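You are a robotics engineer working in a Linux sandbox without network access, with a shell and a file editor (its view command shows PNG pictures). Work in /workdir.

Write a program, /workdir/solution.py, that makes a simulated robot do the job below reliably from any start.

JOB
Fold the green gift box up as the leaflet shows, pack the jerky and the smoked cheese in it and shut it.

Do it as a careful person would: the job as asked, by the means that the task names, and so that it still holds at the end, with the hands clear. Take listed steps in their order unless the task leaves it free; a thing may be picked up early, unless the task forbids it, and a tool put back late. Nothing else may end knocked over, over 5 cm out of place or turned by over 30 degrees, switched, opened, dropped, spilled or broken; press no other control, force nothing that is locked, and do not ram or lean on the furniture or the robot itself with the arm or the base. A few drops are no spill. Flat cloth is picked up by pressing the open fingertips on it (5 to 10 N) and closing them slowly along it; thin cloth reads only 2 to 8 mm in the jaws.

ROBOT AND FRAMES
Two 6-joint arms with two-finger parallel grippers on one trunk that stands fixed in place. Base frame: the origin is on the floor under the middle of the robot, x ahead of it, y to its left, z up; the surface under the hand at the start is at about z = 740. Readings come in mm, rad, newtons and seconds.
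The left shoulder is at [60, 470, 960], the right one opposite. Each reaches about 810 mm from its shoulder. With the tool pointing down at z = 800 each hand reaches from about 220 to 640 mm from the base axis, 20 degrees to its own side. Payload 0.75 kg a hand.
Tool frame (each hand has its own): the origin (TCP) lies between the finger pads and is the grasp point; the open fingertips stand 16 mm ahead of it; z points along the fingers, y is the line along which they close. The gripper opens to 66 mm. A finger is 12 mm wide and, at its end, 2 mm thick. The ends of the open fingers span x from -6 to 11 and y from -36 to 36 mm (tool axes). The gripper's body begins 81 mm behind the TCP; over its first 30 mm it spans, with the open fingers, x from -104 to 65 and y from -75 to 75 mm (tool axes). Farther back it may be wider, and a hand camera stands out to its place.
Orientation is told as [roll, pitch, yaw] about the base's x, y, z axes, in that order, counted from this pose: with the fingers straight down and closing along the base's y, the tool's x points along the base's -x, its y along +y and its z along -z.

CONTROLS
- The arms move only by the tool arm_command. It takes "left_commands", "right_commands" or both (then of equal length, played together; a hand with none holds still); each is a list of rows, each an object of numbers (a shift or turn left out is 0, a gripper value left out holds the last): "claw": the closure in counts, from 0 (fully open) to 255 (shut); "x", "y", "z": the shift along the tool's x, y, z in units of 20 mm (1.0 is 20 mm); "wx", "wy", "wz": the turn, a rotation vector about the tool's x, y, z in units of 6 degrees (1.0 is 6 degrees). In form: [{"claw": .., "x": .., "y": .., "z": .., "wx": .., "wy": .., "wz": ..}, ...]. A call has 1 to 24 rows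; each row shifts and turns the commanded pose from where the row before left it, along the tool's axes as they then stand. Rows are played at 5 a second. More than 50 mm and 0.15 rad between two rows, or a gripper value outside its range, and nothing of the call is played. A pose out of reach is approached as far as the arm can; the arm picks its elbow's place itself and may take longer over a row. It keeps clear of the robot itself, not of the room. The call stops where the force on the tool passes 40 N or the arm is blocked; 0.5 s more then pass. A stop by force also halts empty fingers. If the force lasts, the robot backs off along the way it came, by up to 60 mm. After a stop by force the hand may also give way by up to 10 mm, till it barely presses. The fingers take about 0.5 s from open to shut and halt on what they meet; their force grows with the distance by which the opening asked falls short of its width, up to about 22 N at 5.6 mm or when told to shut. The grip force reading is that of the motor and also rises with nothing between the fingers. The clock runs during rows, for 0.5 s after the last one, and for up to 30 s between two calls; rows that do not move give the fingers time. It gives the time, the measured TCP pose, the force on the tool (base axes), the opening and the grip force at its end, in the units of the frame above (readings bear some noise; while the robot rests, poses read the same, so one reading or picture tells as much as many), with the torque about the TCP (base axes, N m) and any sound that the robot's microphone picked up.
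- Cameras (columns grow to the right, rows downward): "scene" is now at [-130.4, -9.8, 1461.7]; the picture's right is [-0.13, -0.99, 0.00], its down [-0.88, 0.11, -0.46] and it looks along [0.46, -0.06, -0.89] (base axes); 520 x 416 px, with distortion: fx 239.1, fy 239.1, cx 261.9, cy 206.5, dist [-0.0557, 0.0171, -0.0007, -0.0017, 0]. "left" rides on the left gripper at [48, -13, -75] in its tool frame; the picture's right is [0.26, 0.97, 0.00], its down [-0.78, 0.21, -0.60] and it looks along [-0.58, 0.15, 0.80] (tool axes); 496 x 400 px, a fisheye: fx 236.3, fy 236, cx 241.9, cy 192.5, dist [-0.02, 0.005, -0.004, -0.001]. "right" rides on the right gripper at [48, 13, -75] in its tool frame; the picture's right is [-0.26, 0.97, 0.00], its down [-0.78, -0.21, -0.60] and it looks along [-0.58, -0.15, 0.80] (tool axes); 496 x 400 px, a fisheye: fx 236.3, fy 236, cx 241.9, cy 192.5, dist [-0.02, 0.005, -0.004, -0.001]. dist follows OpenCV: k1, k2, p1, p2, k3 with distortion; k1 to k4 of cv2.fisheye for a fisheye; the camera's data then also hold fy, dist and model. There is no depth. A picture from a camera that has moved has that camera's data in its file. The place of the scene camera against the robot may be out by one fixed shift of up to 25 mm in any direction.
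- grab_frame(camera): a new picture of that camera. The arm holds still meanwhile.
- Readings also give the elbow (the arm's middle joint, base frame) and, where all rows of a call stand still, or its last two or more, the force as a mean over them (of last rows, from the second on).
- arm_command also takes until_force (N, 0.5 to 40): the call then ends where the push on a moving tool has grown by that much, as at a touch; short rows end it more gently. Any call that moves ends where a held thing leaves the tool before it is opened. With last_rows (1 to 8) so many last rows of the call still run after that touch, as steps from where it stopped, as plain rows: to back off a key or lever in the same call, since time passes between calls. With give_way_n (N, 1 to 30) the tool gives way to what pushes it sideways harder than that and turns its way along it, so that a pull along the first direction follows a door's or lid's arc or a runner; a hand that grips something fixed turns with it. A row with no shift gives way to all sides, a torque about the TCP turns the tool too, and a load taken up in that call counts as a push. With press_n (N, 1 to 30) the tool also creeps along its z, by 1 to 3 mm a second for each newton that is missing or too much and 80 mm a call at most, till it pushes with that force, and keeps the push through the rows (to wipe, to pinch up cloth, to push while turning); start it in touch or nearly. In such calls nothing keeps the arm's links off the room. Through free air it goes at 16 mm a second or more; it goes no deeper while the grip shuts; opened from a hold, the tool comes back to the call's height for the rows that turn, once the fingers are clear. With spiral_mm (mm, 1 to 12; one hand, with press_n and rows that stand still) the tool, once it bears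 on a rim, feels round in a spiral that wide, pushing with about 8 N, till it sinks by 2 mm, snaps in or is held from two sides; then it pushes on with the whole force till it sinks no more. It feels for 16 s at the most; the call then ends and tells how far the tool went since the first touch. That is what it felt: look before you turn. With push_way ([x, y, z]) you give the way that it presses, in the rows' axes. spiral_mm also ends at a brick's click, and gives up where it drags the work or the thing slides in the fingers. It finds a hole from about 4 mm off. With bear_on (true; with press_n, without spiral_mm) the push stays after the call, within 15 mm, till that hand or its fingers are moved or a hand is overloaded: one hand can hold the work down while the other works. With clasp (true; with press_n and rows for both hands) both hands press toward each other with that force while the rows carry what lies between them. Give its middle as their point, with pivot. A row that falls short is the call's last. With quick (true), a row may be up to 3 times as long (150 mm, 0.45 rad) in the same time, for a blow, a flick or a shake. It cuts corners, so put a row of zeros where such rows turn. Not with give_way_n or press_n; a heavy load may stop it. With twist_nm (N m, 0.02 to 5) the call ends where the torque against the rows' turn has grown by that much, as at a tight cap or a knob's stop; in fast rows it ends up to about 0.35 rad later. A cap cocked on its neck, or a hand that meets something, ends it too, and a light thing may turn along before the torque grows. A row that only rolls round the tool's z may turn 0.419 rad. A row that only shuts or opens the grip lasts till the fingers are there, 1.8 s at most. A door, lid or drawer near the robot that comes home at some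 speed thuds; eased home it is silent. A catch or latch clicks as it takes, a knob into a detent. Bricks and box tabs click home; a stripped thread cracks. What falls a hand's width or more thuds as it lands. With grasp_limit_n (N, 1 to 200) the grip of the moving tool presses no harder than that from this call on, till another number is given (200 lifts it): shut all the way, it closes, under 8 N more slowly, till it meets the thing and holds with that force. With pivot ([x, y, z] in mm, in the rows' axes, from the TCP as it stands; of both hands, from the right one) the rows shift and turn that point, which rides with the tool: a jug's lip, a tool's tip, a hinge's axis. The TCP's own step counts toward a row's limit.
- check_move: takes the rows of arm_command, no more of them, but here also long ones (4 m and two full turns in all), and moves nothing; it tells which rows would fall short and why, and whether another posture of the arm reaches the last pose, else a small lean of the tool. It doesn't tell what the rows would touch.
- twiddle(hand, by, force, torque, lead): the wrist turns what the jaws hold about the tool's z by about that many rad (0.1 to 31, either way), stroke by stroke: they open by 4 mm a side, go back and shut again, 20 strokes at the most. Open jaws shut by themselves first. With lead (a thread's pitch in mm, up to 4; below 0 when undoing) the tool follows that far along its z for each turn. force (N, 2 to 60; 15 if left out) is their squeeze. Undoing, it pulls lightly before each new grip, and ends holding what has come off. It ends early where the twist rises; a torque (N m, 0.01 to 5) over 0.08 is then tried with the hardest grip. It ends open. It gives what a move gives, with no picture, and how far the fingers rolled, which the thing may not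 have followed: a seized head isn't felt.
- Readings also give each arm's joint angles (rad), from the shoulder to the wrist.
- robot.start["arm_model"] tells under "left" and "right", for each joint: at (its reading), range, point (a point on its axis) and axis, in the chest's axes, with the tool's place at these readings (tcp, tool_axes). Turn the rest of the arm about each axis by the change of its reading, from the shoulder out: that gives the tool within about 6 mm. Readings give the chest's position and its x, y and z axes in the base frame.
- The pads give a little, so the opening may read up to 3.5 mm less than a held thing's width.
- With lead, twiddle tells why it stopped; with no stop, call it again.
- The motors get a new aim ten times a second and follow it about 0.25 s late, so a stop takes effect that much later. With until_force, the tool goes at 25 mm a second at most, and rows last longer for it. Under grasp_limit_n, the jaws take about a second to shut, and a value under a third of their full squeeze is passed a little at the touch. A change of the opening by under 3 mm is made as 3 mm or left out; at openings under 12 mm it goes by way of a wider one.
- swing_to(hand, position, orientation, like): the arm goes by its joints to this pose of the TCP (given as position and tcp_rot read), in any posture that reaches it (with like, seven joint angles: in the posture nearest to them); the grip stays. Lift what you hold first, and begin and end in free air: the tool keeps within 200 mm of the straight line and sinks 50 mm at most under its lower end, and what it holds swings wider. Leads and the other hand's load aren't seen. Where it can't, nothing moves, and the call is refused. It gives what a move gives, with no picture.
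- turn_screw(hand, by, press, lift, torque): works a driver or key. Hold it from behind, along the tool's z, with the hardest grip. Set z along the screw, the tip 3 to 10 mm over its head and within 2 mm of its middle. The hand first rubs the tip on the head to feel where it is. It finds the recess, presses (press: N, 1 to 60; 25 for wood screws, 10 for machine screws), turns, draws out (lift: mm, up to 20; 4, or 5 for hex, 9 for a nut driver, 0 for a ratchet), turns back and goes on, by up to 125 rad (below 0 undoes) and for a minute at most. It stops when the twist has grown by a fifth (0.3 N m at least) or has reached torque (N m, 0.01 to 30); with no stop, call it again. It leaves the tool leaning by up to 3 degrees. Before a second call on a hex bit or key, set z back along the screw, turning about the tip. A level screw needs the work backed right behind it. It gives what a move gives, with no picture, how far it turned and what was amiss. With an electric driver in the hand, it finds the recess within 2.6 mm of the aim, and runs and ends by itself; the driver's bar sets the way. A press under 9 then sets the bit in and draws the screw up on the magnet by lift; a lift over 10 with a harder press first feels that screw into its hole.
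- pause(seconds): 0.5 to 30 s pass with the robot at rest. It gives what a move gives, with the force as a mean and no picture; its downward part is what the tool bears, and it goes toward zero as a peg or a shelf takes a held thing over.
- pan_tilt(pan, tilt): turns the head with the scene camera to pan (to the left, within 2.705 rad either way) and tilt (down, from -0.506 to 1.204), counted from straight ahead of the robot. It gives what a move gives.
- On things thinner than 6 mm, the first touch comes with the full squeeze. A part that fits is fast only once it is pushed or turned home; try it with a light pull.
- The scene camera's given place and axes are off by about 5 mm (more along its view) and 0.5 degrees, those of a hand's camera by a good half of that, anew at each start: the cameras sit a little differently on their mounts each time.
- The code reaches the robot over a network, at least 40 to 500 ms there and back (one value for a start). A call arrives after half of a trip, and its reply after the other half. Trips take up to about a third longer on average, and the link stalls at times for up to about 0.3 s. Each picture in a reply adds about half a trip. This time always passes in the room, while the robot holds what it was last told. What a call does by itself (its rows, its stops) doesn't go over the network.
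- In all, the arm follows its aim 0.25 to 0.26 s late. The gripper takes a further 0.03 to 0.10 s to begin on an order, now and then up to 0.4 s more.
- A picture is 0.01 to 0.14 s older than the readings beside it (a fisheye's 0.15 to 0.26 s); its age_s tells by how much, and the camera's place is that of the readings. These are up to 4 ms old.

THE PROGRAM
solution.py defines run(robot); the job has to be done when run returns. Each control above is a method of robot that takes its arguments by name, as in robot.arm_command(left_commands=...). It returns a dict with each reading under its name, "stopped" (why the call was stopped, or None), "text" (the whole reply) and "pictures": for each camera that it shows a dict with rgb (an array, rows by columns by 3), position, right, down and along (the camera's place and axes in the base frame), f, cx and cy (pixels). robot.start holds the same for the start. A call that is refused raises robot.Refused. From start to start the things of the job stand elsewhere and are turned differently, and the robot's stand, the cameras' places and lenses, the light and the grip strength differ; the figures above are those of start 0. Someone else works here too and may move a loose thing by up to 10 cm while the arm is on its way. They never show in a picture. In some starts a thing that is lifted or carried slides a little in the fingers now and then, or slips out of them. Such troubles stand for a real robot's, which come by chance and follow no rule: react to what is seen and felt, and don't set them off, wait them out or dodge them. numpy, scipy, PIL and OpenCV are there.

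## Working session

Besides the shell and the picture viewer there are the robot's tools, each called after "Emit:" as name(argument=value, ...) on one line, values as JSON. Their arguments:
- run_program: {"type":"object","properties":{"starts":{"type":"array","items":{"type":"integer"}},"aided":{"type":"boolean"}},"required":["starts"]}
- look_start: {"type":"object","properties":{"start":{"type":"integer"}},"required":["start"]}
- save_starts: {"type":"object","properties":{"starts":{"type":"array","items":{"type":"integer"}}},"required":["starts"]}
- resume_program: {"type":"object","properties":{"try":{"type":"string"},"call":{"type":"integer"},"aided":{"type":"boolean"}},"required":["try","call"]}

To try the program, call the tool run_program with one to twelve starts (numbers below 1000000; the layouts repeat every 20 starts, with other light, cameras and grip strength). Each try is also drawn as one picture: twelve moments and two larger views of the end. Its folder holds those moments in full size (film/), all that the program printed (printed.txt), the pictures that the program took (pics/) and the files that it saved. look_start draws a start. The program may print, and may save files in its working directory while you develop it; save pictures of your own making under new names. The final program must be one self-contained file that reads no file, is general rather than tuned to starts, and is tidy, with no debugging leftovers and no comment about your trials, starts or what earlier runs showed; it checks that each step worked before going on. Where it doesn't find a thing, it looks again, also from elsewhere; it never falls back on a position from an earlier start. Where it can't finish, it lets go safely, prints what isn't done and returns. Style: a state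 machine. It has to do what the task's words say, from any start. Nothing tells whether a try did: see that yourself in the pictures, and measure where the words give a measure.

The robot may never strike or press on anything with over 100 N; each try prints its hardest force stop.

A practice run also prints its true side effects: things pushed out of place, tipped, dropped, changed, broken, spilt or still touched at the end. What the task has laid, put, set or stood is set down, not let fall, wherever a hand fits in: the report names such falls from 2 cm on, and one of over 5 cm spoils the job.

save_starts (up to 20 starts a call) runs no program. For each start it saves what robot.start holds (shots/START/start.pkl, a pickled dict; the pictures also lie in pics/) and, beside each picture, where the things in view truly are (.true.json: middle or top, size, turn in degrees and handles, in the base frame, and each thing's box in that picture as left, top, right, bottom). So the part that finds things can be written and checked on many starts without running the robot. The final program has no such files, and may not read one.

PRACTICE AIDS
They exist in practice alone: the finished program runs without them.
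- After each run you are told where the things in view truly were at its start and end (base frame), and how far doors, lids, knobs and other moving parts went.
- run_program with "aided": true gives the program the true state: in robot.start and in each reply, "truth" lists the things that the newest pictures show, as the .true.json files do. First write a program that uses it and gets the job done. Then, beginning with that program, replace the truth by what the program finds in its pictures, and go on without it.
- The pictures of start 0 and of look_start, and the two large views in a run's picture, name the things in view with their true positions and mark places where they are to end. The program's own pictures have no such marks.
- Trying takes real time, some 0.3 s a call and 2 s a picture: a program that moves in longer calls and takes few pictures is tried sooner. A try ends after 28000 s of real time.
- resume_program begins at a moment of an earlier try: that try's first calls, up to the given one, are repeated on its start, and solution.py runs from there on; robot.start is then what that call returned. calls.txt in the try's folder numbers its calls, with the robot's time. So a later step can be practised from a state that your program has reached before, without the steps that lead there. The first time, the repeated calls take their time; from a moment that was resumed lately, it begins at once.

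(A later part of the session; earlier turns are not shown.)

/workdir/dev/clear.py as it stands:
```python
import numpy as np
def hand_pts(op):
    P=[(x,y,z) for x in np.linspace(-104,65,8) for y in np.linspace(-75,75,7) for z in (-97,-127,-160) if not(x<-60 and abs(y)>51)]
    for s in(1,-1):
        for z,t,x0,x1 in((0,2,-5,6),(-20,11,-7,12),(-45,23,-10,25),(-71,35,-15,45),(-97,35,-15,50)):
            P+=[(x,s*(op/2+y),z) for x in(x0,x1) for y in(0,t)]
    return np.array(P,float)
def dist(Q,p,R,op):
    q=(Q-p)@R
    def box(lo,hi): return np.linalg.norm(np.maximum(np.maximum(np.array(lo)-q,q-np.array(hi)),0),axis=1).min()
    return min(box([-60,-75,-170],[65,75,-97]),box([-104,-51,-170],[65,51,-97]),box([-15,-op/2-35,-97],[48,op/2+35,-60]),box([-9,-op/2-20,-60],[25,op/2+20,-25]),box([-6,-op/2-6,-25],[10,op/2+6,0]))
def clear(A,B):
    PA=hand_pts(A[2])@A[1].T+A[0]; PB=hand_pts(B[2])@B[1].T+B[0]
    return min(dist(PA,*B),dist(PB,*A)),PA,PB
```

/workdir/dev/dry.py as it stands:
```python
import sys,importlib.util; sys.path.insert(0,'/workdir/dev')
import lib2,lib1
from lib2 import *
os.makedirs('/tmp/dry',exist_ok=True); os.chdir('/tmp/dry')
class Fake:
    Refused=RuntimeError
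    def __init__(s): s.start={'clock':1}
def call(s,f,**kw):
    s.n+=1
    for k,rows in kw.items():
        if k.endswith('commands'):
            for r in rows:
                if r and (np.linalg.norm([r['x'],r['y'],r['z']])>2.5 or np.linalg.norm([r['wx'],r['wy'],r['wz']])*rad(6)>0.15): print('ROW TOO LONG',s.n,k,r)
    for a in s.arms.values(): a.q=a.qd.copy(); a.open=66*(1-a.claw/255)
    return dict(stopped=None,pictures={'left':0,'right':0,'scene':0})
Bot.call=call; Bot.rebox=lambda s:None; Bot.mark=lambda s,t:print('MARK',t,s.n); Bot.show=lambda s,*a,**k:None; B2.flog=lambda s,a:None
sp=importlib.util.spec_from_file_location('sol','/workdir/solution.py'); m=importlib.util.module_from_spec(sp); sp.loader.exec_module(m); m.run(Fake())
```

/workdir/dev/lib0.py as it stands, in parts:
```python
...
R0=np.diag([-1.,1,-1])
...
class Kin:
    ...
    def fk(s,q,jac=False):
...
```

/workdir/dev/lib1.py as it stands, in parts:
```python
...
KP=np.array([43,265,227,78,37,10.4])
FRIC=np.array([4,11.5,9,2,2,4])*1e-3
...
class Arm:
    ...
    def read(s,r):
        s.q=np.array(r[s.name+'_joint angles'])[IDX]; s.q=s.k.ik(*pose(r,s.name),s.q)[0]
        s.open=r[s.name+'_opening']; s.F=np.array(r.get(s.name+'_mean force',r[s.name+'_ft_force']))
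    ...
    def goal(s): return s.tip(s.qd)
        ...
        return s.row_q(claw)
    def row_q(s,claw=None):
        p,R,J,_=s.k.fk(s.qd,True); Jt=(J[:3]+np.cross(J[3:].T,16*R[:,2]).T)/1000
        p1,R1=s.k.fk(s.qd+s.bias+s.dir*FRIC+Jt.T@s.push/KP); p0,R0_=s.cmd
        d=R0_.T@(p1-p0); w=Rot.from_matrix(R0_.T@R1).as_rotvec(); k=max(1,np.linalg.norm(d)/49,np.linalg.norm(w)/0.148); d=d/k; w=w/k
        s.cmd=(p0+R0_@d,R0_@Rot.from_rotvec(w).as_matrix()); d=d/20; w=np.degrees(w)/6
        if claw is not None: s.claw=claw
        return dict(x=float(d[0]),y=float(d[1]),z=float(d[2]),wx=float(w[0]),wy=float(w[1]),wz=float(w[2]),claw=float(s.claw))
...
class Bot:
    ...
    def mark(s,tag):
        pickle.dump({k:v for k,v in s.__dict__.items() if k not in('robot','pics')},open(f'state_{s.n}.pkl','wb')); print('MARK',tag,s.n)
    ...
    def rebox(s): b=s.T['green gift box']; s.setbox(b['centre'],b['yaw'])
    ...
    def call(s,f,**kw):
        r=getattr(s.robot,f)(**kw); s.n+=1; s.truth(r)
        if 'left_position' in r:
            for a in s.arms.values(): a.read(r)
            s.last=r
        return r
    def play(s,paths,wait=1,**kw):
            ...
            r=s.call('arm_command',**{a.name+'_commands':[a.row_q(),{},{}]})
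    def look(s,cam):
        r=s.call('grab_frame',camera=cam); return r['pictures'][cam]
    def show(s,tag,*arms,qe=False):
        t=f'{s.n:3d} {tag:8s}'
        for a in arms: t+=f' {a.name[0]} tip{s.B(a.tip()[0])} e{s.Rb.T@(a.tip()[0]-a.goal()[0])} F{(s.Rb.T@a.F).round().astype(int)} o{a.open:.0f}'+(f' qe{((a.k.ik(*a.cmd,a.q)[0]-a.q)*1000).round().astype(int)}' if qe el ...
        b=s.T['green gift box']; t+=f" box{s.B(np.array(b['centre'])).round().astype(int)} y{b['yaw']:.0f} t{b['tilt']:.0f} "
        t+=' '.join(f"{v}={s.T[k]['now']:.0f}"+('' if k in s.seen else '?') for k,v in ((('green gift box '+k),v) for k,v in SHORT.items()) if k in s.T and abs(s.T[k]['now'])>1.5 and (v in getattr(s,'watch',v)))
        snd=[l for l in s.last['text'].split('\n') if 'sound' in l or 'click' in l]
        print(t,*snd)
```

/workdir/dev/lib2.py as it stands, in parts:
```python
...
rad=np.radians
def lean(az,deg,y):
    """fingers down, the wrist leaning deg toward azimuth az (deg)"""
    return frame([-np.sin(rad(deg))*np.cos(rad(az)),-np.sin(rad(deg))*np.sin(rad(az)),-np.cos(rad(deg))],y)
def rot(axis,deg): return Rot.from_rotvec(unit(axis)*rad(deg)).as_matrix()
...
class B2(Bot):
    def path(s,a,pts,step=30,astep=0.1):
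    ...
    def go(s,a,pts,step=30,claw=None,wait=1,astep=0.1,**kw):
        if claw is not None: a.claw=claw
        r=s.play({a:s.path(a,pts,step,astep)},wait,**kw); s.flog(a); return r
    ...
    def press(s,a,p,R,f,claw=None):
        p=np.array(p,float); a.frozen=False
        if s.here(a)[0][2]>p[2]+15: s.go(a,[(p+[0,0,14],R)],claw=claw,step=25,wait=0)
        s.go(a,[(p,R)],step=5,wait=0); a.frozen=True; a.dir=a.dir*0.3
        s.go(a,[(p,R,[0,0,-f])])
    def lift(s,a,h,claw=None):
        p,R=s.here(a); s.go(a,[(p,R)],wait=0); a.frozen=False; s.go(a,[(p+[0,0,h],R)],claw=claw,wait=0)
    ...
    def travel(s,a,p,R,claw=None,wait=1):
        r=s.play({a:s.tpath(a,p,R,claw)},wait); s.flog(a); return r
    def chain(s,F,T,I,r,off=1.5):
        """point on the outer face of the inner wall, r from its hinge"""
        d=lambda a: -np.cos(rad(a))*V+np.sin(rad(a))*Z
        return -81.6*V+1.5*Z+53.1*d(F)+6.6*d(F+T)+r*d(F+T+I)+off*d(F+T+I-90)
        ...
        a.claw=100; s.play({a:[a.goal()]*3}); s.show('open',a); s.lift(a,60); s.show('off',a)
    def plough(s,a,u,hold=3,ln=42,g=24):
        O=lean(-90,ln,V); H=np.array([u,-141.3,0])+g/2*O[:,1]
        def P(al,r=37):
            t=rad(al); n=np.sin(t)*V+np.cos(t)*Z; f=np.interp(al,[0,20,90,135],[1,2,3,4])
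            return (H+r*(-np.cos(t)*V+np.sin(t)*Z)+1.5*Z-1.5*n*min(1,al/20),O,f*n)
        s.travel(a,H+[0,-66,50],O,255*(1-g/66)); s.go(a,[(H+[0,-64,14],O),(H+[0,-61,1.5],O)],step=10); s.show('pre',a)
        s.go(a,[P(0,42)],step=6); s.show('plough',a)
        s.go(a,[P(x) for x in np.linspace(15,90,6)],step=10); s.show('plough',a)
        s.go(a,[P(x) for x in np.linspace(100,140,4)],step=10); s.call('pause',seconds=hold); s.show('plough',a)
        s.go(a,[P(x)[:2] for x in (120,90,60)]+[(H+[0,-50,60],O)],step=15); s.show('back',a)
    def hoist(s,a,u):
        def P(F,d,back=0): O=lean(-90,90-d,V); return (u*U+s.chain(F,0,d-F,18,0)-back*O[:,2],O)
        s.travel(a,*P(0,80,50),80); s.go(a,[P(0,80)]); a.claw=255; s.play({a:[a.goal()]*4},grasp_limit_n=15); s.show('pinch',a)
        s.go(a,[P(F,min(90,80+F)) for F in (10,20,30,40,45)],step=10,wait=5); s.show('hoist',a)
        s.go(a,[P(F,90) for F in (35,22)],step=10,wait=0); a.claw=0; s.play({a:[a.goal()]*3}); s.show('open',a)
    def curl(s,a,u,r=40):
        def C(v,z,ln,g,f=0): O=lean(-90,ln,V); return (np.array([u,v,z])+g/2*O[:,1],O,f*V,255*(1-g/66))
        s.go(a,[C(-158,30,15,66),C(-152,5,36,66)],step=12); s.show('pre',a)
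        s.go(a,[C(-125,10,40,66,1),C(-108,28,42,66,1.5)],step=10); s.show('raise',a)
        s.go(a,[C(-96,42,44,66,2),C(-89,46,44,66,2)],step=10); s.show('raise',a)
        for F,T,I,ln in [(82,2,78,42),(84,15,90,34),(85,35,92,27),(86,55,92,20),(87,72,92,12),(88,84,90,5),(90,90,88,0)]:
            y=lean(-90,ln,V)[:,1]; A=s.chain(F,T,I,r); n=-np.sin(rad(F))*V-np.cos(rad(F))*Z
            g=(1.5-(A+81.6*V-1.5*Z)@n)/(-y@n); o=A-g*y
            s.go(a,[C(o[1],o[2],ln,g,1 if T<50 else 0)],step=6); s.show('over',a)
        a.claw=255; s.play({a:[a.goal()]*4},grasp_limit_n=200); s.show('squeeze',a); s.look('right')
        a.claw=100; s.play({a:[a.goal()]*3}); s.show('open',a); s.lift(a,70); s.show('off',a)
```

```bash
cd /workdir
python3 - <<'E'
s=open('dev/lib1.py').read()
s=s.replace("p,R,J,_=s.k.fk(s.qd,True); Jt=","p,R,J,P=s.k.fk(s.qd,True); Jt=").replace("s.qd+s.bias+s.dir*FRIC+Jt.T@s.push/KP","s.qd+s.sag(p,R,J,P)+Jt.T@s.push/KP")
s=s.replace("    def row_q(s,claw=None):","""    def sag(s,p,R,J,P):
        g=np.cross(J[3:].T,p-100*R[:,2]-P)[:,2]/100
        e=g*[0,2.61,3.0,6.74,2.32,0]+s.dir*(np.array([4.6,.2,6.2,2.1,1.8,5.2])+np.abs(g)*[0,2.54,.51,0,0,0])
        e[1]+=2.6*np.cross(J[3:,1],P[2]-P[1])[2]/100
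        return e*1e-3
    def row_q(s,claw=None):""")
s=s.replace("    def look(s,cam):","""    def home(s,a):
        p,R=a.k.fk(a.q); p=p+[0,0,12]
        r=s.call('swing_to',hand=a.name,position=p.tolist(),orientation=Rot.from_matrix(R@R0).as_euler('xyz').tolist())
        a.cmd=(p,R); a.qd=a.q.copy(); a.push=np.zeros(3); a.frozen=False
    def look(s,cam):""")
open('dev/lib1.py','w').write(s)
s=open('dev/lib2.py').read()
a=s.index("    def plough"); b=s.index("    def hoist")
s=s[:a]+'''    def plough(s,a,u,hold=3,ln=42,g=32):
        O=lean(-90,ln,V); H=np.array([u,-141.3,0])+g/2*O[:,1]
        def P(al,r=39):
            t=rad(al); n=np.sin(t)*V+np.cos(t)*Z; f=np.interp(al,[0,20,90,135],[1,2,3,4]); h=3.3*(V+np.cos(t)*-V+np.sin(t)*Z)
            return (H+h+r*(-np.cos(t)*V+np.sin(t)*Z)+1.5*Z-1.5*n*min(1,al/20),O,f*n)
        s.travel(a,H+[0,-66,50],O,255*(1-g/66)); s.go(a,[(H+[0,-64,14],O),(H+[0,-61,1.5],O)],step=10); s.show('pre',a)
        s.go(a,[P(0,42)],step=6); s.show('plough',a)
        s.go(a,[P(x) for x in np.linspace(15,90,6)],step=10); s.show('plough',a)
        s.go(a,[P(x) for x in np.linspace(100,145,4)],step=10); s.call('pause',seconds=hold); s.show('plough',a)
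        s.go(a,[P(x)[:2] for x in (120,90,60)]+[(H+[0,-50,40],O)],step=15); s.show('back',a)
'''+s[b:]
a=s.index("        s.go(a,[C(-158,30,15,66)"); b=s.index("        s.go(a,[C(-96,42,44,66,2)")
s=s[:a]+'''        s.go(a,[C(-165,20,44,66),C(-152,1,44,66)],step=10); s.show('pre',a)
        s.go(a,[C(-138,1,44,66,3)],step=5); s.show('touch',a)
        s.go(a,[C(-137,10,44,66,3),C(-128,14,44,66,2)],step=4); s.show('raise',a)
        s.go(a,[C(-110,30,44,66,2)],step=10); s.show('raise',a)
'''+s[b:]
s=s.replace("[(82,2,78,42),(84,15,90,34),(85,35,92,27),(86,55,92,20),(87,72,92,12),(88,84,90,5),(90,90,88,0)]","[(82,40,40,42),(84,52,52,34),(85,63,63,27),(86,73,73,20),(87,82,82,12),(88,87,87,5),(90,90,88,2)]").replace("1 if T<50 else 0","2")
open('dev/lib2.py','w').write(s)
E
cat > solution.py <<'E'
import sys; sys.path.insert(0,'/workdir/dev')
from lib2 import *
def run(robot):
    b=B2(robot,pickle.load(open('/workdir/dev/cal0.pkl','rb'))); L,R=b.L,b.R; b.watch='Ls Rs LFe RFe F T I'.split()
    Hf=lean(90,33,V)
    b.lift(L,90); b.home(L); b.home(R); b.travel(L,[-10,-101,85],Hf,255); b.press(L,[-10,-101,4],Hf,18); b.show('hold',L); b.rebox()
    b.plough(R,22); b.lift(L,80); b.rebox()
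    b.travel(L,[12,22,80],Hf,255); b.press(L,[12,22,4],Hf,18); b.show('hold',L); b.rebox(); b.mark('hooked')
    b.curl(R,10); b.look('right'); b.mark('rolled')
E
python3 dev/dry.py
```

```text
CLEAR call 152 hands 0 table 45
CLEAR call 154 hands 0 table 45
MARK hooked 160
CLEAR call 172 hands 18 table 45
CLEAR call 173 hands 18 table 45
CLEAR call 175 hands 18 table 45
CLEAR call 176 hands 18 table 45
MARK rolled 178
```

```bash
cd /workdir && python3 - <<'E'
s=open('dev/lib2.py').read()
s=s.replace("return (H+h+r*(-np.cos(t)*V+np.sin(t)*Z)+1.5*Z-1.5*n*min(1,al/20),O,f*n)","Q=lean(-90,np.interp(al,[60,130],[ln,54]),V)\n            return (H+g/2*(Q[:,1]-O[:,1])+h+r*(-np.cos(t)*V+np.sin(t)*Z)+1.5*Z-1.5*n*min(1,al/20),Q,f*n)")
open('dev/lib2.py','w').write(s)
E
python3 dev/dry.py
```

```text
CLEAR call 152 hands 2 table 36
CLEAR call 154 hands 8 table 44
MARK hooked 160
CLEAR call 172 hands 18 table 45
CLEAR call 173 hands 18 table 45
CLEAR call 175 hands 18 table 45
CLEAR call 176 hands 18 table 45
MARK rolled 178
```

Emit:
resume_program(try="024_start0", call=139, aided=true)

```text
start 0: the program crashed; ended at 357 s after 32 calls; force stops 0; side effects: jerky box is still touched; jerky box front is still touched; jerky box inner is still touched; picture: runs/028_start0/film.png
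truly, at the start (base frame, mm): green gift box middle [338.0, 16.0, 741.0], turned 1.0 degrees; jerky middle [381.0, -315.0, 750.0], turned 174.0 degrees; green gift box inside top [338.0, 17.0, 743.0], turned 1.0 degrees; smoked cheese middle [466.0, -228.0, 751.0], turned 161.0 degrees; green gift box left side middle [224.0, 14.0, 741.0], turned to -0.0 degrees (shut 90.0, open 0.0); green gift box back wall middle [336.0, 124.0, 741.0], turned to -0.0 degrees (shut 90.0, open 0.0); green gift box left back ear middle [223.0, 122.0, 741.0], turned to 0.0 degrees (shut 90.0, open 0.0); green gift box front wall middle [339.0, -93.0, 741.0], turned to -0.0 degrees (shut 90.0, open 0.0); green gift box left front ear middle [226.0, -93.0, 741.0], turned to -0.0 degrees (shut 90.0, open 0.0); condenser middle [408.0, -513.0, 748.0], turned -90.0 degrees; green gift box wall top middle [340.0, -122.0, 741.0], turned to -0.0 degrees (shut 90.0, open 0.0); breaker points middle [333.0, -513.0, 748.0], turned -90.0 degrees; green gift box right side middle [451.0, 17.0, 741.0], turned to -0.0 degrees (shut 90.0, open 0.0); green gift box inner wall middle [340.0, -152.0, 741.0], turned to -0.0 degrees (shut 90.0, open 0.0); green gift box right back ear middle [449.0, 125.0, 741.0], turned to 0.0 degrees (shut 90.0, open 0.0); green gift box right front ear middle [452.0, -90.0, 741.0], turned to -0.0 degrees (shut 90.0, open 0.0)
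truly, at the end (base frame, mm): green gift box middle [343.0, 157.0, 741.0], turned 3.0 degrees; jerky middle [381.0, -315.0, 750.0], turned 174.0 degrees; green gift box inside top [343.0, 159.0, 743.0], turned 3.0 degrees; smoked cheese middle [466.0, -228.0, 751.0], turned 161.0 degrees; green gift box wall top middle [347.0, 81.0, 796.0], turned to 59.0 degrees (shut 90.0, open 0.0); green gift box inner wall middle [345.0, 110.0, 797.0], turned to 29.4 degrees (shut 90.0, open 0.0); green gift box front wall middle [347.0, 77.0, 768.0], turned to 92.4 degrees (shut 90.0, open 0.0); green gift box right back ear middle [400.0, 244.0, 771.0], turned to 77.9 degrees (shut 90.0, open 0.0); green gift box right front ear middle [410.0, 96.0, 771.0], turned to 119.3 degrees (shut 90.0, open 0.0); green gift box left front ear middle [282.0, 90.0, 771.0], turned to 118.0 degrees (shut 90.0, open 0.0); green gift box right side middle [432.0, 162.0, 768.0], turned to 83.7 degrees (shut 90.0, open 0.0); green gift box back wall middle [338.0, 265.0, 742.0], turned to 0.0 degrees (shut 90.0, open 0.0); green gift box left back ear middle [278.0, 239.0, 771.0], turned to 76.4 degrees (shut 90.0, open 0.0); green gift box left side middle [254.0, 153.0, 768.0], turned to 83.6 degrees (shut 90.0, open 0.0); green gift box lid middle [333.0, 368.0, 742.0], turned to -0.0 degrees (shut 90.0, open 0.0); green gift box right lid wing middle [435.0, 377.0, 742.0], turned to 0.1 degrees (shut 90.0, open 0.0)
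truly, parts that move: green gift box left side turns from 90 (shut) to 0 (open) degrees: -0 at the start, -0 to 83.6 on the way, 83.6 at the end; green gift box back wall turns from 90 (shut) to 0 (open) degrees: -0 at the start, -0.2 to -0 on the way, 0 at the end; green gift box left back ear turns from 90 (shut) to 0 (open) degrees: 0 at the start, 0 to 76.6 on the way, 76.4 at the end; green gift box front wall turns from 90 (shut) to 0 (open) degrees: -0 at the start, -0 to 93.1 on the way, 92.4 at the end; green gift box left front ear turns from 90 (shut) to 0 (open) degrees: -0 at the start, -0 to 118 on the way, 118 at the end; green gift box wall top turns from 90 (shut) to 0 (open) degrees: -0 at the start, -0.1 to 106.5 on the way, 59 at the end; green gift box right side turns from 90 (shut) to 0 (open) degrees: -0 at the start, -0 to 83.7 on the way, 83.7 at the end; green gift box inner wall turns from 90 (shut) to 0 (open) degrees: -0 at the start, -0 to 31.8 on the way, 29.4 at the end
  8] o66 box[0 0 1] y0 t0 Ls=78 Rs=76 LFe=76 RFe=76 T=60 I=14
162 touch    r tip[   0.4 -108.9   24.9] e[-9.6  5.3  1. ] F[-5 -8  4] o66 box[0 0 1] y-1 t0 Ls=78 Rs=76 LFe=76 RFe=76 T=60 I=14
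163 raise    r tip[   2.6 -106.2   29.4] e[-7.4 -1.9 -7.5] F[ -9 -15   4] o66 box[0 0 1] y0 t0 Ls=78 Rs=76 LFe=76 RFe=76 F=7 T=60 I=14
164 raise    r tip[ 11.8 -98.2  40.1] e[  1.7 -11.9 -12.8] F[ -9 -22   1] o66 box[5 5 1] y1 t0 Ls=78 Rs=76 LFe=76 RFe=76 F=19 T=60 I=14
165 raise    r tip[ 18.2 -67.5  72.4] e[ 8.2 -2.2  3.4] F[ -4 -15   7] o66 box[ 9 10  1] y3 t0 Ls=75 Rs=74 LFe=82 RFe=81 F=65 T=60 I=14
166 over     r tip[ 17.7 -62.9  70.8] e[ 7.7  5.1 15.4] F[ -5 -13  14] o53 box[ 9 10  1] y3 t0 Ls=74 Rs=73 LFe=86 RFe=87 F=76 T=56 I=14
167 over     r tip[ 16.8 -51.6  70. ] e[ 6.9 12.6 29.7] F[ -4 -10  17] o52 box[ 9 10  1] y3 t0 Ls=75 Rs=74 LFe=100 RFe=101 F=87 T=50 I=13
168 over     r tip[ 15.  -50.7  53. ] e[ 5.  14.4 24.4] F[-2 -7 12] o46 box[ 9 10  1] y3 t0 Ls=80 Rs=79 LFe=112 RFe=113 F=90 T=59 I=22
169 over     r tip[ 15.  -50.9  53.1] e[ 5.  17.8 32.5] F[ -4 -10  16] o37 box[ 9 10  1] y3 t0 Ls=82 Rs=82 LFe=118 RFe=119 F=93 T=59 I=24
170 over     r tip[ 15.1 -51.8  54.7] e[ 5.1 21.8 38.4] F[ -4 -10  18] o34 box[ 9 10  1] y3 t0 Ls=83 Rs=83 LFe=118 RFe=119 F=93 T=58 I=28
171 over     r tip[ 15.2 -52.3  56.2] e[ 5.2 24.4 41. ] F[ -5 -11  18] o32 box[ 9 10  1] y3 t0 Ls=84 Rs=84 LFe=118 RFe=119 F=92 T=59 I=29
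Traceback (most recent call last):
  File "solution.py", line 9, in run
    b.curl(R,10); b.look('right'); b.mark('rolled')
    ~~~~~~^^^^^^
  File "/workdir/dev/lib2.py", line 160, in curl
    s.go(a,[C(o[1],o[2],ln,g,2)],step=6); s.show('over',a)
    ~~~~^^^^^^^^^^^^^^^^^^^^^^^^^^^^^^^^
  File "/workdir/dev/lib2.py", line 20, in go
    r=s.play({a:s.path(a,pts,step,astep)},wait,**kw); s.flog(a); return r
  File "/workdir/dev/lib1.py", line 75, in play
    for a,P in paths.items(): rows[a.name+'_commands'].append(a.row(*P[j]) if j<len(P) else {})
                                                              ~~~~~^^^^^^^
  File "/workdir/dev/lib1.py", line 24, in row
    if e>8: raise RuntimeError(f'UNREACH {s.name} {p} {e}')
            ^^^^^^^^^^^^^^^^^^^^^^^^^^^^^^^^^^^^^^^^^^^^^^^
RuntimeError: UNREACH right [344.   69.4 754.5] 8.828950393240927
```

```bash
cd /workdir && head -8 $(ls -d runs/* | tail -1)/printed.txt
```

```text
147 hold     l tip[  -8.7 -101.2    3.8] e[ 1.3 -0.2 -0.2] F[ 3 -2 15] o0 box[0 1 2] y-1 t0 Ls=78 Rs=76 LFe=76 RFe=74 I=9
149 pre      r tip[  21.8 -191.6   12.5] e[-0.2 -1.2  0.2] F[-6 -8  8] o31 box[0 0 2] y-1 t0 Ls=78 Rs=76 LFe=76 RFe=74 I=9
150 plough   r tip[  24.7 -172.1   12.8] e[ 2.7 -0.7  0.6] F[-5 -6  5] o32 box[0 0 2] y-1 t0 Ls=78 Rs=76 LFe=76 RFe=74 I=9
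151 plough   r tip[  22.8 -129.2   55.7] e[ 0.8 -0.6  0.2] F[ -4 -12   5] o32 box[0 0 2] y-1 t0 Ls=78 Rs=76 LFe=76 RFe=74 T=53 I=32
CLEAR call 152 hands 2 table 36
153 plough   r tip[ 21.  -94.7  45.2] e[-1.   0.1  5.2] F[-10 -23  19] o31 box[1 4 2] y0 t0 Ls=78 Rs=76 LFe=76 RFe=76 T=106 I=27
CLEAR call 154 hands 7 table 44
154 back     r tip[  21.5 -179.5   49.5] e[-0.5 -0.1 -1.2] F[ 5  7 -6] o31 box[1 4 2] y0 t0 Ls=78 Rs=76 LFe=76 RFe=76 T=60 I=14
```

```bash
cd /workdir
cat >> dev/lib2.py <<'E'
    def hook(s,a,u,i0=9,hold=3,ln=12,g=40):
        O=lean(-90,ln,V); y=O[:,1]; d=lambda x: -np.cos(rad(x))*V+np.sin(rad(x))*Z
        def P(F,T,I,r,N,A):
            D=F+T+I; p=s.chain(F,T,I,r) if r<50 else s.chain(F,T,I,50.2)+8*O[:,2]
            p[2]=max(p[2],1); return (u*U+p+g/2*y,O,N*d(D+90)+A*d(D))
        p0=P(0,0,i0,50,0,0)[0]
        s.travel(a,p0+[0,-12,50],O,255*(1-g/66)); s.go(a,[(p0+[0,-12,12],O),(p0+[0,-10,0],O)],step=10); s.show('pre',a)
        s.go(a,[P(0,0,i0,50,0,-5)],step=4); s.show('touch',a)
        s.go(a,[P(0,2,20,50,2,-7),P(0,3,32,50,3,-7)],step=5); s.show('hook',a)
        s.go(a,[P(0,3,45,50,3,-6),P(0,3,60,50,3,-4),P(0,3,75,42,3,-3),P(0,3,85,35,4,-2)],step=7); s.show('hook',a)
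        s.go(a,[P(20,3,87,35,4,0),P(35,3,88,35,4,0),P(50,3,88,35,4,0)],step=8); s.show('lift',a)
        s.go(a,[P(35,4,103,35,4,0),P(22,5,118,35,4,0),P(13,6,135,35,4,0)],step=8); s.call('pause',seconds=hold); s.show('down',a)
        s.go(a,[P(20,4,110,35,0,0),P(22,3,80,35,0,0),P(20,3,55,40,0,0)],step=15); s.show('back',a)
    def curl(s,a,u,r=40):
        def C(v,z,ln,g,f=0,pitch=0): O=lean(-90,ln,V); O=rot(O[:,1],-pitch)@O; return (np.array([u,v,z])+g/2*O[:,1],O,f*V,255*(1-g/66))
        s.go(a,[C(-165,30,30,66),C(-155,5,44,66)],step=12); s.show('pre',a)
        s.go(a,[C(-132,8,44,66,1),C(-112,28,45,66,2)],step=10); s.show('raise',a)
        s.go(a,[C(-96,42,46,66,2),C(-87.5,46,46,66,3)],step=10); s.show('raise',a)
        for F,T,I,ln,pt in [(85,3,80,44,0),(85,5,100,36,0),(85,10,120,28,4),(86,30,125,20,8),(87,55,112,12,12),(88,80,95,6,15),(90,90,88,2,15)]:
            y=lean(-90,ln,V)[:,1]; A=s.chain(F,T,I,r); n=-np.sin(rad(F))*V-np.cos(rad(F))*Z
            g=(1.5-(A+81.6*V-1.5*Z)@n)/(-y@n); o=A-g*y
            s.go(a,[C(o[1],o[2],ln,g,2,pt)],step=6); s.show('over',a)
        a.claw=255; s.play({a:[a.goal()]*4},grasp_limit_n=200); s.show('squeeze',a); s.look('right')
        a.claw=100; s.play({a:[a.goal()]*3}); s.show('open',a); s.lift(a,70); s.show('off',a)
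E
cat > solution.py <<'E'
import sys; sys.path.insert(0,'/workdir/dev')
from lib2 import *
def run(robot):
    b=B2(robot,pickle.load(open('/workdir/dev/cal0.pkl','rb'))); L,R=b.L,b.R; b.watch='Ls Rs LFe RFe F T I'.split()
    Hf=lean(90,33,V)
    b.lift(L,90); b.home(L); b.home(R); b.travel(L,[12,22,85],Hf,255); b.press(L,[12,22,4],Hf,25); b.show('hold',L); b.rebox(); b.mark('held')
    b.hook(R,0); b.rebox(); b.mark('hooked')
    b.curl(R,0); b.look('right'); b.mark('rolled')
E
python3 dev/dry.py
```

```text
MARK held 147
MARK hooked 156
CLEAR call 166 hands 18 table 45
CLEAR call 167 hands 18 table 45
CLEAR call 169 hands 18 table 45
CLEAR call 170 hands 18 table 45
CLEAR call 171 hands 18 table 45
MARK rolled 172
```

Emit:
resume_program(try="024_start0", call=139, aided=true)

```text
start 0: the program ran to its end; ended at 357 s after 33 calls; force stops 0; side effects: jerky box is still touched; jerky box inner is still touched; picture: runs/029_start0/film.png
truly, at the start (base frame, mm): green gift box middle [338.0, 16.0, 741.0], turned 1.0 degrees; jerky middle [381.0, -315.0, 750.0], turned 174.0 degrees; green gift box inside top [338.0, 17.0, 743.0], turned 1.0 degrees; smoked cheese middle [466.0, -228.0, 751.0], turned 161.0 degrees; green gift box left side middle [224.0, 14.0, 741.0], turned to -0.0 degrees (shut 90.0, open 0.0); green gift box back wall middle [336.0, 124.0, 741.0], turned to -0.0 degrees (shut 90.0, open 0.0); green gift box left back ear middle [223.0, 122.0, 741.0], turned to 0.0 degrees (shut 90.0, open 0.0); green gift box front wall middle [339.0, -93.0, 741.0], turned to -0.0 degrees (shut 90.0, open 0.0); green gift box left front ear middle [226.0, -93.0, 741.0], turned to -0.0 degrees (shut 90.0, open 0.0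); condenser middle [408.0, -513.0, 748.0], turned -90.0 degrees; green gift box wall top middle [340.0, -122.0, 741.0], turned to -0.0 degrees (shut 90.0, open 0.0); breaker points middle [333.0, -513.0, 748.0], turned -90.0 degrees; green gift box right side middle [451.0, 17.0, 741.0], turned to -0.0 degrees (shut 90.0, open 0.0); green gift box inner wall middle [340.0, -152.0, 741.0], turned to -0.0 degrees (shut 90.0, open 0.0); green gift box right back ear middle [449.0, 125.0, 741.0], turned to 0.0 degrees (shut 90.0, open 0.0); green gift box right front ear middle [452.0, -90.0, 741.0], turned to -0.0 degrees (shut 90.0, open 0.0)
truly, at the end (base frame, mm): green gift box middle [329.0, 167.0, 742.0], turned -1.0 degrees; jerky middle [381.0, -315.0, 750.0], turned 174.0 degrees; green gift box inside top [329.0, 169.0, 744.0], turned -1.0 degrees; smoked cheese middle [466.0, -228.0, 751.0], turned 161.0 degrees; green gift box inner wall middle [327.0, 62.0, 825.0], turned to 13.7 degrees (shut 90.0, open 0.0); green gift box wall top middle [327.0, 66.0, 795.0], turned to 2.3 degrees (shut 90.0, open 0.0); green gift box right side middle [424.0, 166.0, 767.0], turned to 71.6 degrees (shut 90.0, open 0.0); green gift box right back ear middle [399.0, 251.0, 776.0], turned to 77.6 degrees (shut 90.0, open 0.0); green gift box front wall middle [327.0, 76.0, 768.0], turned to 68.3 degrees (shut 90.0, open 0.0); green gift box right front ear middle [395.0, 84.0, 777.0], turned to 81.3 degrees (shut 90.0, open 0.0); green gift box back wall middle [331.0, 276.0, 741.0], turned to 0.4 degrees (shut 90.0, open 0.0); green gift box left front ear middle [260.0, 86.0, 777.0], turned to 81.4 degrees (shut 90.0, open 0.0); green gift box left side middle [234.0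, 170.0, 767.0], turned to 71.8 degrees (shut 90.0, open 0.0); green gift box left back ear middle [263.0, 254.0, 776.0], turned to 76.1 degrees (shut 90.0, open 0.0); green gift box lid middle [333.0, 379.0, 741.0], turned to -0.0 degrees (shut 90.0, open 0.0); green gift box right lid wing middle [436.0, 380.0, 742.0], turned to 0.1 degrees (shut 90.0, open 0.0)
truly, parts that move: green gift box left side turns from 90 (shut) to 0 (open) degrees: -0 at the start, -0 to 78.3 on the way, 71.8 at the end; green gift box back wall turns from 90 (shut) to 0 (open) degrees: -0 at the start, -0 to 0.8 on the way, 0.4 at the end; green gift box left back ear turns from 90 (shut) to 0 (open) degrees: 0 at the start, 0 to 76.6 on the way, 76.1 at the end; green gift box front wall turns from 90 (shut) to 0 (open) degrees: -0 at the start, -0 to 89.3 on the way, 68.3 at the end; green gift box left front ear turns from 90 (shut) to 0 (open) degrees: -0 at the start, -0 to 89.4 on the way, 81.4 at the end; green gift box wall top turns from 90 (shut) to 0 (open) degrees: -0 at the start, -1 to 19.8 on the way, 2.3 at the end; green gift box right side turns from 90 (shut) to 0 (open) degrees: -0 at the start, -0 to 76.3 on the way, 71.6 at the end; green gift box inner wall turns from 90 (shut) to 0 (open) degrees: -0 at the start, -0 to 35.4 on the way, 13.7 at the end
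F=15 T=20 I=35
153 lift     r tip[ -1.1 -73.8  71.3] e[-1.1  0.1 -3.5] F[ -6 -18   2] o40 box[0 1 1] y-1 t0 Ls=74 Rs=73 LFe=84 RFe=84 F=74 T=11 I=19
155 down     r tip[ -5.2 -91.6  28. ] e[-5.2 -2.3 -8.5] F[-1 -3  3] o40 box[0 1 1] y-1 t0 Ls=74 Rs=73 LFe=77 RFe=77 F=50 T=7 I=15
156 back     r tip[   0.1 -128.2   63.2] e[ 0.1 -0.4 -2.1] F[ 7 13 -3] o40 box[0 1 1] y-1 t0 Ls=74 Rs=73 LFe=77 RFe=77 F=36 T=7 I=16
MARK hooked 156
157 pre      r tip[   1.5 -131.3   26.2] e[ 1.5 -0.1 -1.7] F[1 3 3] o66 box[0 0 1] y-1 t0 Ls=74 Rs=73 LFe=77 RFe=77 F=34 T=7 I=16
158 raise    r tip[ -6.  -86.4  48.4] e[-6.   2.3 -3. ] F[ 0 -2 -6] o66 box[0 0 1] y-1 t0 Ls=74 Rs=73 LFe=77 RFe=77 F=40 T=7 I=15
159 raise    r tip[ -5.5 -63.2  65.7] e[-5.5  1.4 -4. ] F[ -6 -13   3] o66 box[0 0 1] y-1 t0 Ls=73 Rs=72 LFe=86 RFe=86 F=81 T=7 I=15
160 over     r tip[ -5.3 -59.9  62.1] e[-5.3  6.8  9.8] F[ -5 -11  11] o56 box[0 0 1] y-1 t0 Ls=73 Rs=72 LFe=89 RFe=89 F=89 T=3 I=14
STOP stopped in row 3 (right hand): the held thing left the tool; the commanded pose is now the measured one
161 over     r tip[ -1.  -66.6  40. ] e[0. 0. 0.] F[-2 -3  2] o48 box[0 0 1] y-1 t0 Ls=73 Rs=72 LFe=85 RFe=85 F=77 I=9
162 over     r tip[  1.4 -65.2  39.1] e[1.4 3.3 8.6] F[ -5 -16   2] o38 box[2 1 3] y-1 t1 Ls=72 Rs=72 LFe=88 RFe=88 F=85 I=9
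163 over     r tip[ -0.5 -63.6  35.8] e[-0.5  9.4 13.7] F[ -5 -13   3] o25 box[ 2 18  2] y-3 t1 Ls=72 Rs=72 LFe=81 RFe=81 F=66 I=11
164 over     r tip[ -0.9 -65.3  32.6] e[-0.9 10.  13.9] F[ -5 -15   2] o18 box[ 2 22  2] y-3 t0 Ls=72 Rs=72 LFe=81 RFe=80 F=66 I=11
165 over     r tip[ -1.6 -65.7  29.9] e[-1.6 11.4 14.1] F[ -6 -16   2] o12 box[ 0 30  2] y-4 t0 Ls=72 Rs=72 LFe=80 RFe=80 F=64 I=12
CLEAR call 166 hands 16 table 44
STOP stopped in row 2 (right hand): the held thing left the tool; the commanded pose is now the measured one
166 over     r tip[ -2.7 -65.4  30. ] e[0. 0. 0.] F[ 0 -1  0] o12 box[-1 31  2] y-3 t0 Ls=72 Rs=72 LFe=80 RFe=80 F=64 T=2 I=14
CLEAR call 167 hands 8 table 45
167 squeeze  r tip[ -2.6 -63.6  33.7] e[0.1 1.7 3.7] F[ 0  1 -5] o4 box[-4 23  2] y-1 t0 Ls=72 Rs=72 LFe=85 RFe=85 F=78 I=5
CLEAR call 169 hands 8 table 45
169 open     r tip[ -2.6 -63.4  34.7] e[0.1 1.9 4.7] F[ 1  2 -4] o41 box[-4 23  2] y-1 t0 Ls=72 Rs=72 LFe=79 RFe=79 F=63 I=12
CLEAR call 170 hands 8 table 45
CLEAR call 171 hands 18 table 45
171 off      r tip[ -2.3 -63.3 111.8] e[ 0.4  2.  11.8] F[ 0  0 -5] o41 box[-4 23  2] y-1 t0 Ls=72 Rs=72 LFe=81 RFe=81 F=68 T=2 I=14
MARK rolled 172
```

```bash
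cd /workdir && head -13 $(ls -d runs/* | tail -1)/printed.txt
```

```text
147 hold     l tip[13.3 22.   3. ] e[ 1.3 -0.  -1. ] F[-1  0 22] o0 box[0 0 1] y-1 t0 Ls=78 Rs=76 LFe=76 RFe=74 I=9
MARK held 147
149 pre      r tip[  -3.  -180.6    4.7] e[-3.  -0.7 -0.5] F[ -6 -10   4] o40 box[0 0 1] y-1 t0 Ls=78 Rs=76 LFe=76 RFe=74 I=9
150 touch    r tip[  -5.8 -166.8    5.2] e[-5.8  3.1  0. ] F[ -8 -20   9] o41 box[0 0 1] y-1 t0 Ls=78 Rs=76 LFe=76 RFe=74 I=8
151 hook     r tip[  -5.5 -161.9   21.4] e[-5.5  0.2 -4.3] F[ -3 -16  -3] o42 box[0 1 1] y-1 t0 Ls=78 Rs=76 LFe=76 RFe=74 T=6 I=20
152 hook     r tip[  -3.3 -122.6   36.8] e[-3.3  1.8 -4.1] F[ -6 -17   4] o41 box[0 1 1] y-1 t0 Ls=78 Rs=76 LFe=76 RFe=74 F=15 T=20 I=35
153 lift     r tip[ -1.1 -73.8  71.3] e[-1.1  0.1 -3.5] F[ -6 -18   2] o40 box[0 1 1] y-1 t0 Ls=74 Rs=73 LFe=84 RFe=84 F=74 T=11 I=19
155 down     r tip[ -5.2 -91.6  28. ] e[-5.2 -2.3 -8.5] F[-1 -3  3] o40 box[0 1 1] y-1 t0 Ls=74 Rs=73 LFe=77 RFe=77 F=50 T=7 I=15
156 back     r tip[   0.1 -128.2   63.2] e[ 0.1 -0.4 -2.1] F[ 7 13 -3] o40 box[0 1 1] y-1 t0 Ls=74 Rs=73 LFe=77 RFe=77 F=36 T=7 I=16
MARK hooked 156
157 pre      r tip[   1.5 -131.3   26.2] e[ 1.5 -0.1 -1.7] F[1 3 3] o66 box[0 0 1] y-1 t0 Ls=74 Rs=73 LFe=77 RFe=77 F=34 T=7 I=16
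158 raise    r tip[ -6.  -86.4  48.4] e[-6.   2.3 -3. ] F[ 0 -2 -6] o66 box[0 0 1] y-1 t0 Ls=74 Rs=73 LFe=77 RFe=77 F=40 T=7 I=15
159 raise    r tip[ -5.5 -63.2  65.7] e[-5.5  1.4 -4. ] F[ -6 -13   3] o66 box[0 0 1] y-1 t0 Ls=73 Rs=72 LFe=86 RFe=86 F=81 T=7 I=15
```

```bash
cd /workdir
cat >> dev/lib2.py <<'E'
    def hook(s,a,u,hold=3,r=22):
        d=lambda x: -np.cos(rad(x))*V+np.sin(rad(x))*Z
        def C(p,ln,g,f=0*Z): O=lean(-90,ln,V); return (u*U+p+g/2*O[:,1],O,f,255*(1-g/66))
        Q=lambda v,z: v*V+z*Z
        def G(F,D,f=0*Z): return (u*U+s.chain(F,0,D-F,r,0),lean(-90,90-D,V),f)
        s.travel(a,*C(Q(-205,50),44,26)[:2],255*(1-26/66)); s.go(a,[C(Q(-205,14),44,26),C(Q(-202,1),44,26)],step=10); s.show('pre',a)
        s.go(a,[C(Q(-168,1),44,26,V)]+[C(s.chain(F,3,11,r),44,26,2*d(F+100)) for F in(8,20,30)],step=9); s.show('ramp',a)
        s.go(a,[C(s.chain(30,3,11,r),44,g) for g in(14,3,0)],wait=3,grasp_limit_n=200); s.show('pinch',a)
        s.go(a,[G(15,44),G(0,44),G(0,44,-10*Z)],step=10); s.show('down',a)
        s.go(a,[G(0,D,-10*Z) for D in range(52,93,8)],astep=.142); s.show('turn',a)
        s.go(a,[G(F,90,3*d(F+90)) for F in(0,12,25,38,48)],step=12); s.show('hoist',a)
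        s.go(a,[G(F,90) for F in(32,15)],step=16,wait=0)
        s.go(a,[C(s.chain(15,0,75,r),0,g) for g in(18,34)]); s.show('open',a)
        s.go(a,[C(s.chain(F,T,I,r),ln,34,6*d(F+I+90)) for F,T,I,ln in((15,3,90,3),(14,4,105,6),(13,5,120,9),(12,6,136,12))],step=8); s.call('pause',seconds=hold); s.show('push',a)
        s.go(a,[C(s.chain(F,3,I,r),12,g) for F,I,g in((18,110,40),(22,80,50),(20,55,66))],step=15); s.show('back',a)
E
cat > solution.py <<'E'
import sys; sys.path.insert(0,'/workdir/dev')
from lib2 import *
def run(robot):
    b=B2(robot,pickle.load(open('/workdir/dev/cal0.pkl','rb'))); L,R=b.L,b.R; b.watch='Ls Rs LFe RFe F T I'.split()
    b.hook(R,5); b.rebox(); b.mark('hooked')
    b.curl(R,0); b.look('right'); b.mark('rolled')
E
echo "029_start0 147" > dev/resume.txt; python3 dev/dry.py
```

```text
MARK hooked 159
CLEAR call 169 hands 18 table 45
CLEAR call 170 hands 18 table 45
CLEAR call 172 hands 18 table 45
CLEAR call 173 hands 18 table 45
CLEAR call 174 hands 18 table 45
MARK rolled 175
```

Emit:
resume_program(try="029_start0", call=147, aided=true)

```text
start 0: the program ran to its end; ended at 366 s after 28 calls; force stops 1, the hardest at 40 N; side effects: jerky box is still touched; picture: runs/030_start0/film.png
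truly, at the start (base frame, mm): green gift box middle [338.0, 16.0, 741.0], turned 1.0 degrees; jerky middle [381.0, -315.0, 750.0], turned 174.0 degrees; green gift box inside top [338.0, 17.0, 743.0], turned 1.0 degrees; smoked cheese middle [466.0, -228.0, 751.0], turned 161.0 degrees; green gift box left side middle [224.0, 14.0, 741.0], turned to -0.0 degrees (shut 90.0, open 0.0); green gift box back wall middle [336.0, 124.0, 741.0], turned to -0.0 degrees (shut 90.0, open 0.0); green gift box left back ear middle [223.0, 122.0, 741.0], turned to 0.0 degrees (shut 90.0, open 0.0); green gift box front wall middle [339.0, -93.0, 741.0], turned to -0.0 degrees (shut 90.0, open 0.0); green gift box left front ear middle [226.0, -93.0, 741.0], turned to -0.0 degrees (shut 90.0, open 0.0); condenser middle [408.0, -513.0, 748.0], turned -90.0 degrees; green gift box wall top middle [340.0, -122.0, 741.0], turned to -0.0 degrees (shut 90.0, open 0.0); breaker points middle [333.0, -513.0, 748.0], turned -90.0 degrees; green gift box right side middle [451.0, 17.0, 741.0], turned to -0.0 degrees (shut 90.0, open 0.0); green gift box inner wall middle [340.0, -152.0, 741.0], turned to -0.0 degrees (shut 90.0, open 0.0); green gift box right back ear middle [449.0, 125.0, 741.0], turned to 0.0 degrees (shut 90.0, open 0.0); green gift box right front ear middle [452.0, -90.0, 741.0], turned to -0.0 degrees (shut 90.0, open 0.0)
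truly, at the end (base frame, mm): green gift box middle [337.0, 164.0, 741.0], turned -1.0 degrees; jerky middle [381.0, -315.0, 750.0], turned 174.0 degrees; green gift box inside top [337.0, 165.0, 743.0], turned -1.0 degrees; smoked cheese middle [466.0, -228.0, 751.0], turned 161.0 degrees; green gift box inner wall middle [335.0, 62.0, 810.0], turned to 72.6 degrees (shut 90.0, open 0.0); green gift box wall top middle [335.0, 48.0, 787.0], turned to 1.5 degrees (shut 90.0, open 0.0); green gift box right side middle [429.0, 162.0, 768.0], turned to 78.3 degrees (shut 90.0, open 0.0); green gift box front wall middle [335.0, 66.0, 763.0], turned to 52.8 degrees (shut 90.0, open 0.0); green gift box right back ear middle [402.0, 247.0, 773.0], turned to 77.7 degrees (shut 90.0, open 0.0); green gift box left front ear middle [272.0, 81.0, 773.0], turned to 78.8 degrees (shut 90.0, open 0.0); green gift box back wall middle [339.0, 272.0, 741.0], turned to -0.0 degrees (shut 90.0, open 0.0); green gift box left side middle [245.0, 165.0, 768.0], turned to 78.3 degrees (shut 90.0, open 0.0); green gift box left back ear middle [274.0, 250.0, 773.0], turned to 76.3 degrees (shut 90.0, open 0.0); green gift box right front ear middle [399.0, 78.0, 773.0], turned to 78.8 degrees (shut 90.0, open 0.0); green gift box lid middle [341.0, 375.0, 741.0], turned to 0.0 degrees (shut 90.0, open 0.0); green gift box right lid wing middle [443.0, 376.0, 742.0], turned to 0.1 degrees (shut 90.0, open 0.0)
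truly, parts that move: green gift box left side turns from 90 (shut) to 0 (open) degrees: -0 at the start, -0 to 79 on the way, 78.3 at the end; green gift box back wall turns from 90 (shut) to 0 (open) degrees: -0 at the start, -0 to -0 on the way, -0 at the end; green gift box left back ear turns from 90 (shut) to 0 (open) degrees: 0 at the start, 0 to 76.6 on the way, 76.3 at the end; green gift box front wall turns from 90 (shut) to 0 (open) degrees: -0 at the start, -0.1 to 92.9 on the way, 52.8 at the end; green gift box left front ear turns from 90 (shut) to 0 (open) degrees: -0 at the start, -0 to 104.3 on the way, 78.8 at the end; green gift box wall top turns from 90 (shut) to 0 (open) degrees: -0 at the start, -0.1 to 11.2 on the way, 1.5 at the end; green gift box right side turns from 90 (shut) to 0 (open) degrees: -0 at the start, -0 to 79 on the way, 78.3 at the end; green gift box inner wall turns from 90 (shut) to 0 (open) degrees: -0 at the start, -0 to 127.1 on the way, 72.6 at the end
6 RFe=74 F=42 T=4 I=45
156 open     r tip[   6.6 -127.    37.2] e[ 1.6 -3.3 -1.7] F[ -8 -17   2] o34 box[0 0 1] y-1 t0 Ls=78 Rs=76 LFe=76 RFe=74 F=19 T=3 I=56
158 push     r tip[   6.2 -110.3   22.6] e[ 1.2 -6.2 -6.5] F[7 6 0] o36 box[0 1 1] y-1 t0 Ls=78 Rs=76 LFe=76 RFe=75 F=8 T=10 I=127
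159 back     r tip[   4.6 -111.7   48.9] e[-0.4 -0.3 -1.4] F[ 7 15 -4] o66 box[0 1 1] y-1 t0 Ls=78 Rs=76 LFe=76 RFe=75 F=17 I=72
MARK hooked 159
160 pre      r tip[   0.8 -133.2   27.3] e[ 0.8 -1.9 -0.6] F[0 3 4] o66 box[0 0 1] y-1 t0 Ls=78 Rs=76 LFe=76 RFe=75 F=17 I=72
161 raise    r tip[ -1.9 -88.9  49.3] e[-1.9 -0.3 -2. ] F[ 0 -3 -4] o66 box[0 0 1] y-1 t0 Ls=78 Rs=76 LFe=76 RFe=75 F=39 I=72
162 raise    r tip[ -2.4 -66.   66.7] e[-2.4 -1.4 -3. ] F[ -6 -13   2] o66 box[0 0 1] y-1 t0 Ls=74 Rs=73 LFe=86 RFe=85 F=78 I=72
163 over     r tip[ -2.2 -62.9  57.5] e[-2.2  3.9  5.2] F[ -6 -11   7] o54 box[0 0 1] y-1 t0 Ls=74 Rs=73 LFe=90 RFe=92 F=87 I=73
164 over     r tip[ -1.1 -58.8  54.7] e[-1.1  7.2 13.3] F[ -7 -14  11] o49 box[0 0 1] y-1 t0 Ls=75 Rs=74 LFe=99 RFe=102 F=93 T=3 I=73
165 over     r tip[ -0.4 -58.4  56. ] e[-0.4 10.1 25.5] F[-10 -25  22] o44 box[0 0 1] y-1 t0 Ls=76 Rs=75 LFe=101 RFe=103 F=93 T=4 I=76
166 over     r tip[ -0.  -58.2  57.1] e[-0.  14.7 35.1] F[-10 -25  26] o41 box[1 0 1] y-1 t0 Ls=76 Rs=76 LFe=102 RFe=104 F=93 T=3 I=81
STOP stopped in row 3 (right hand): the force on the tool passed its limit at 40 N (the readings are from after the stop); the commanded pose is now the measured one
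167 over     r tip[  1.  -57.2  56.5] e[0. 0. 0.] F[ 4 10  1] o44 box[1 1 1] y-1 t0 Ls=77 Rs=77 LFe=102 RFe=103 F=93 T=3 I=84
168 over     r tip[  4.5 -55.3  63.4] e[ 4.5 21.8 47.7] F[ -5 -14  19] o15 box[ 3 15  1] y-1 t0 Ls=78 Rs=78 LFe=102 RFe=102 F=93 T=5 I=84
CLEAR call 169 hands 16 table 45
169 over     r tip[  4.5 -55.2  63.6] e[ 4.5 22.4 49.1] F[ -3 -14  19] o15 box[ 3 15  1] y-1 t0 Ls=78 Rs=78 LFe=102 RFe=102 F=93 T=6 I=84
CLEAR call 170 hands 16 table 45
170 squeeze  r tip[  5.4 -53.7  65.4] e[ 5.4 23.9 50.9] F[ -3 -10  20] o0 box[ 4 20  1] y-1 t0 Ls=79 Rs=79 LFe=104 RFe=104 F=93 T=7 I=84
CLEAR call 172 hands 16 table 45
172 open     r tip[  5.1 -54.   66.1] e[ 5.1 23.6 51.6] F[ -3 -10  21] o40 box[ 4 20  2] y-1 t0 Ls=79 Rs=79 LFe=85 RFe=85 F=74 T=7 I=93
CLEAR call 173 hands 16 table 45
CLEAR call 174 hands 16 table 45
174 off      r tip[ -0.6 -74.6  98. ] e[-0.6  3.  13.6] F[ 0 -1 -6] o40 box[ 4 20  1] y-1 t0 Ls=78 Rs=78 LFe=79 RFe=79 F=53 I=73
MARK rolled 175
```

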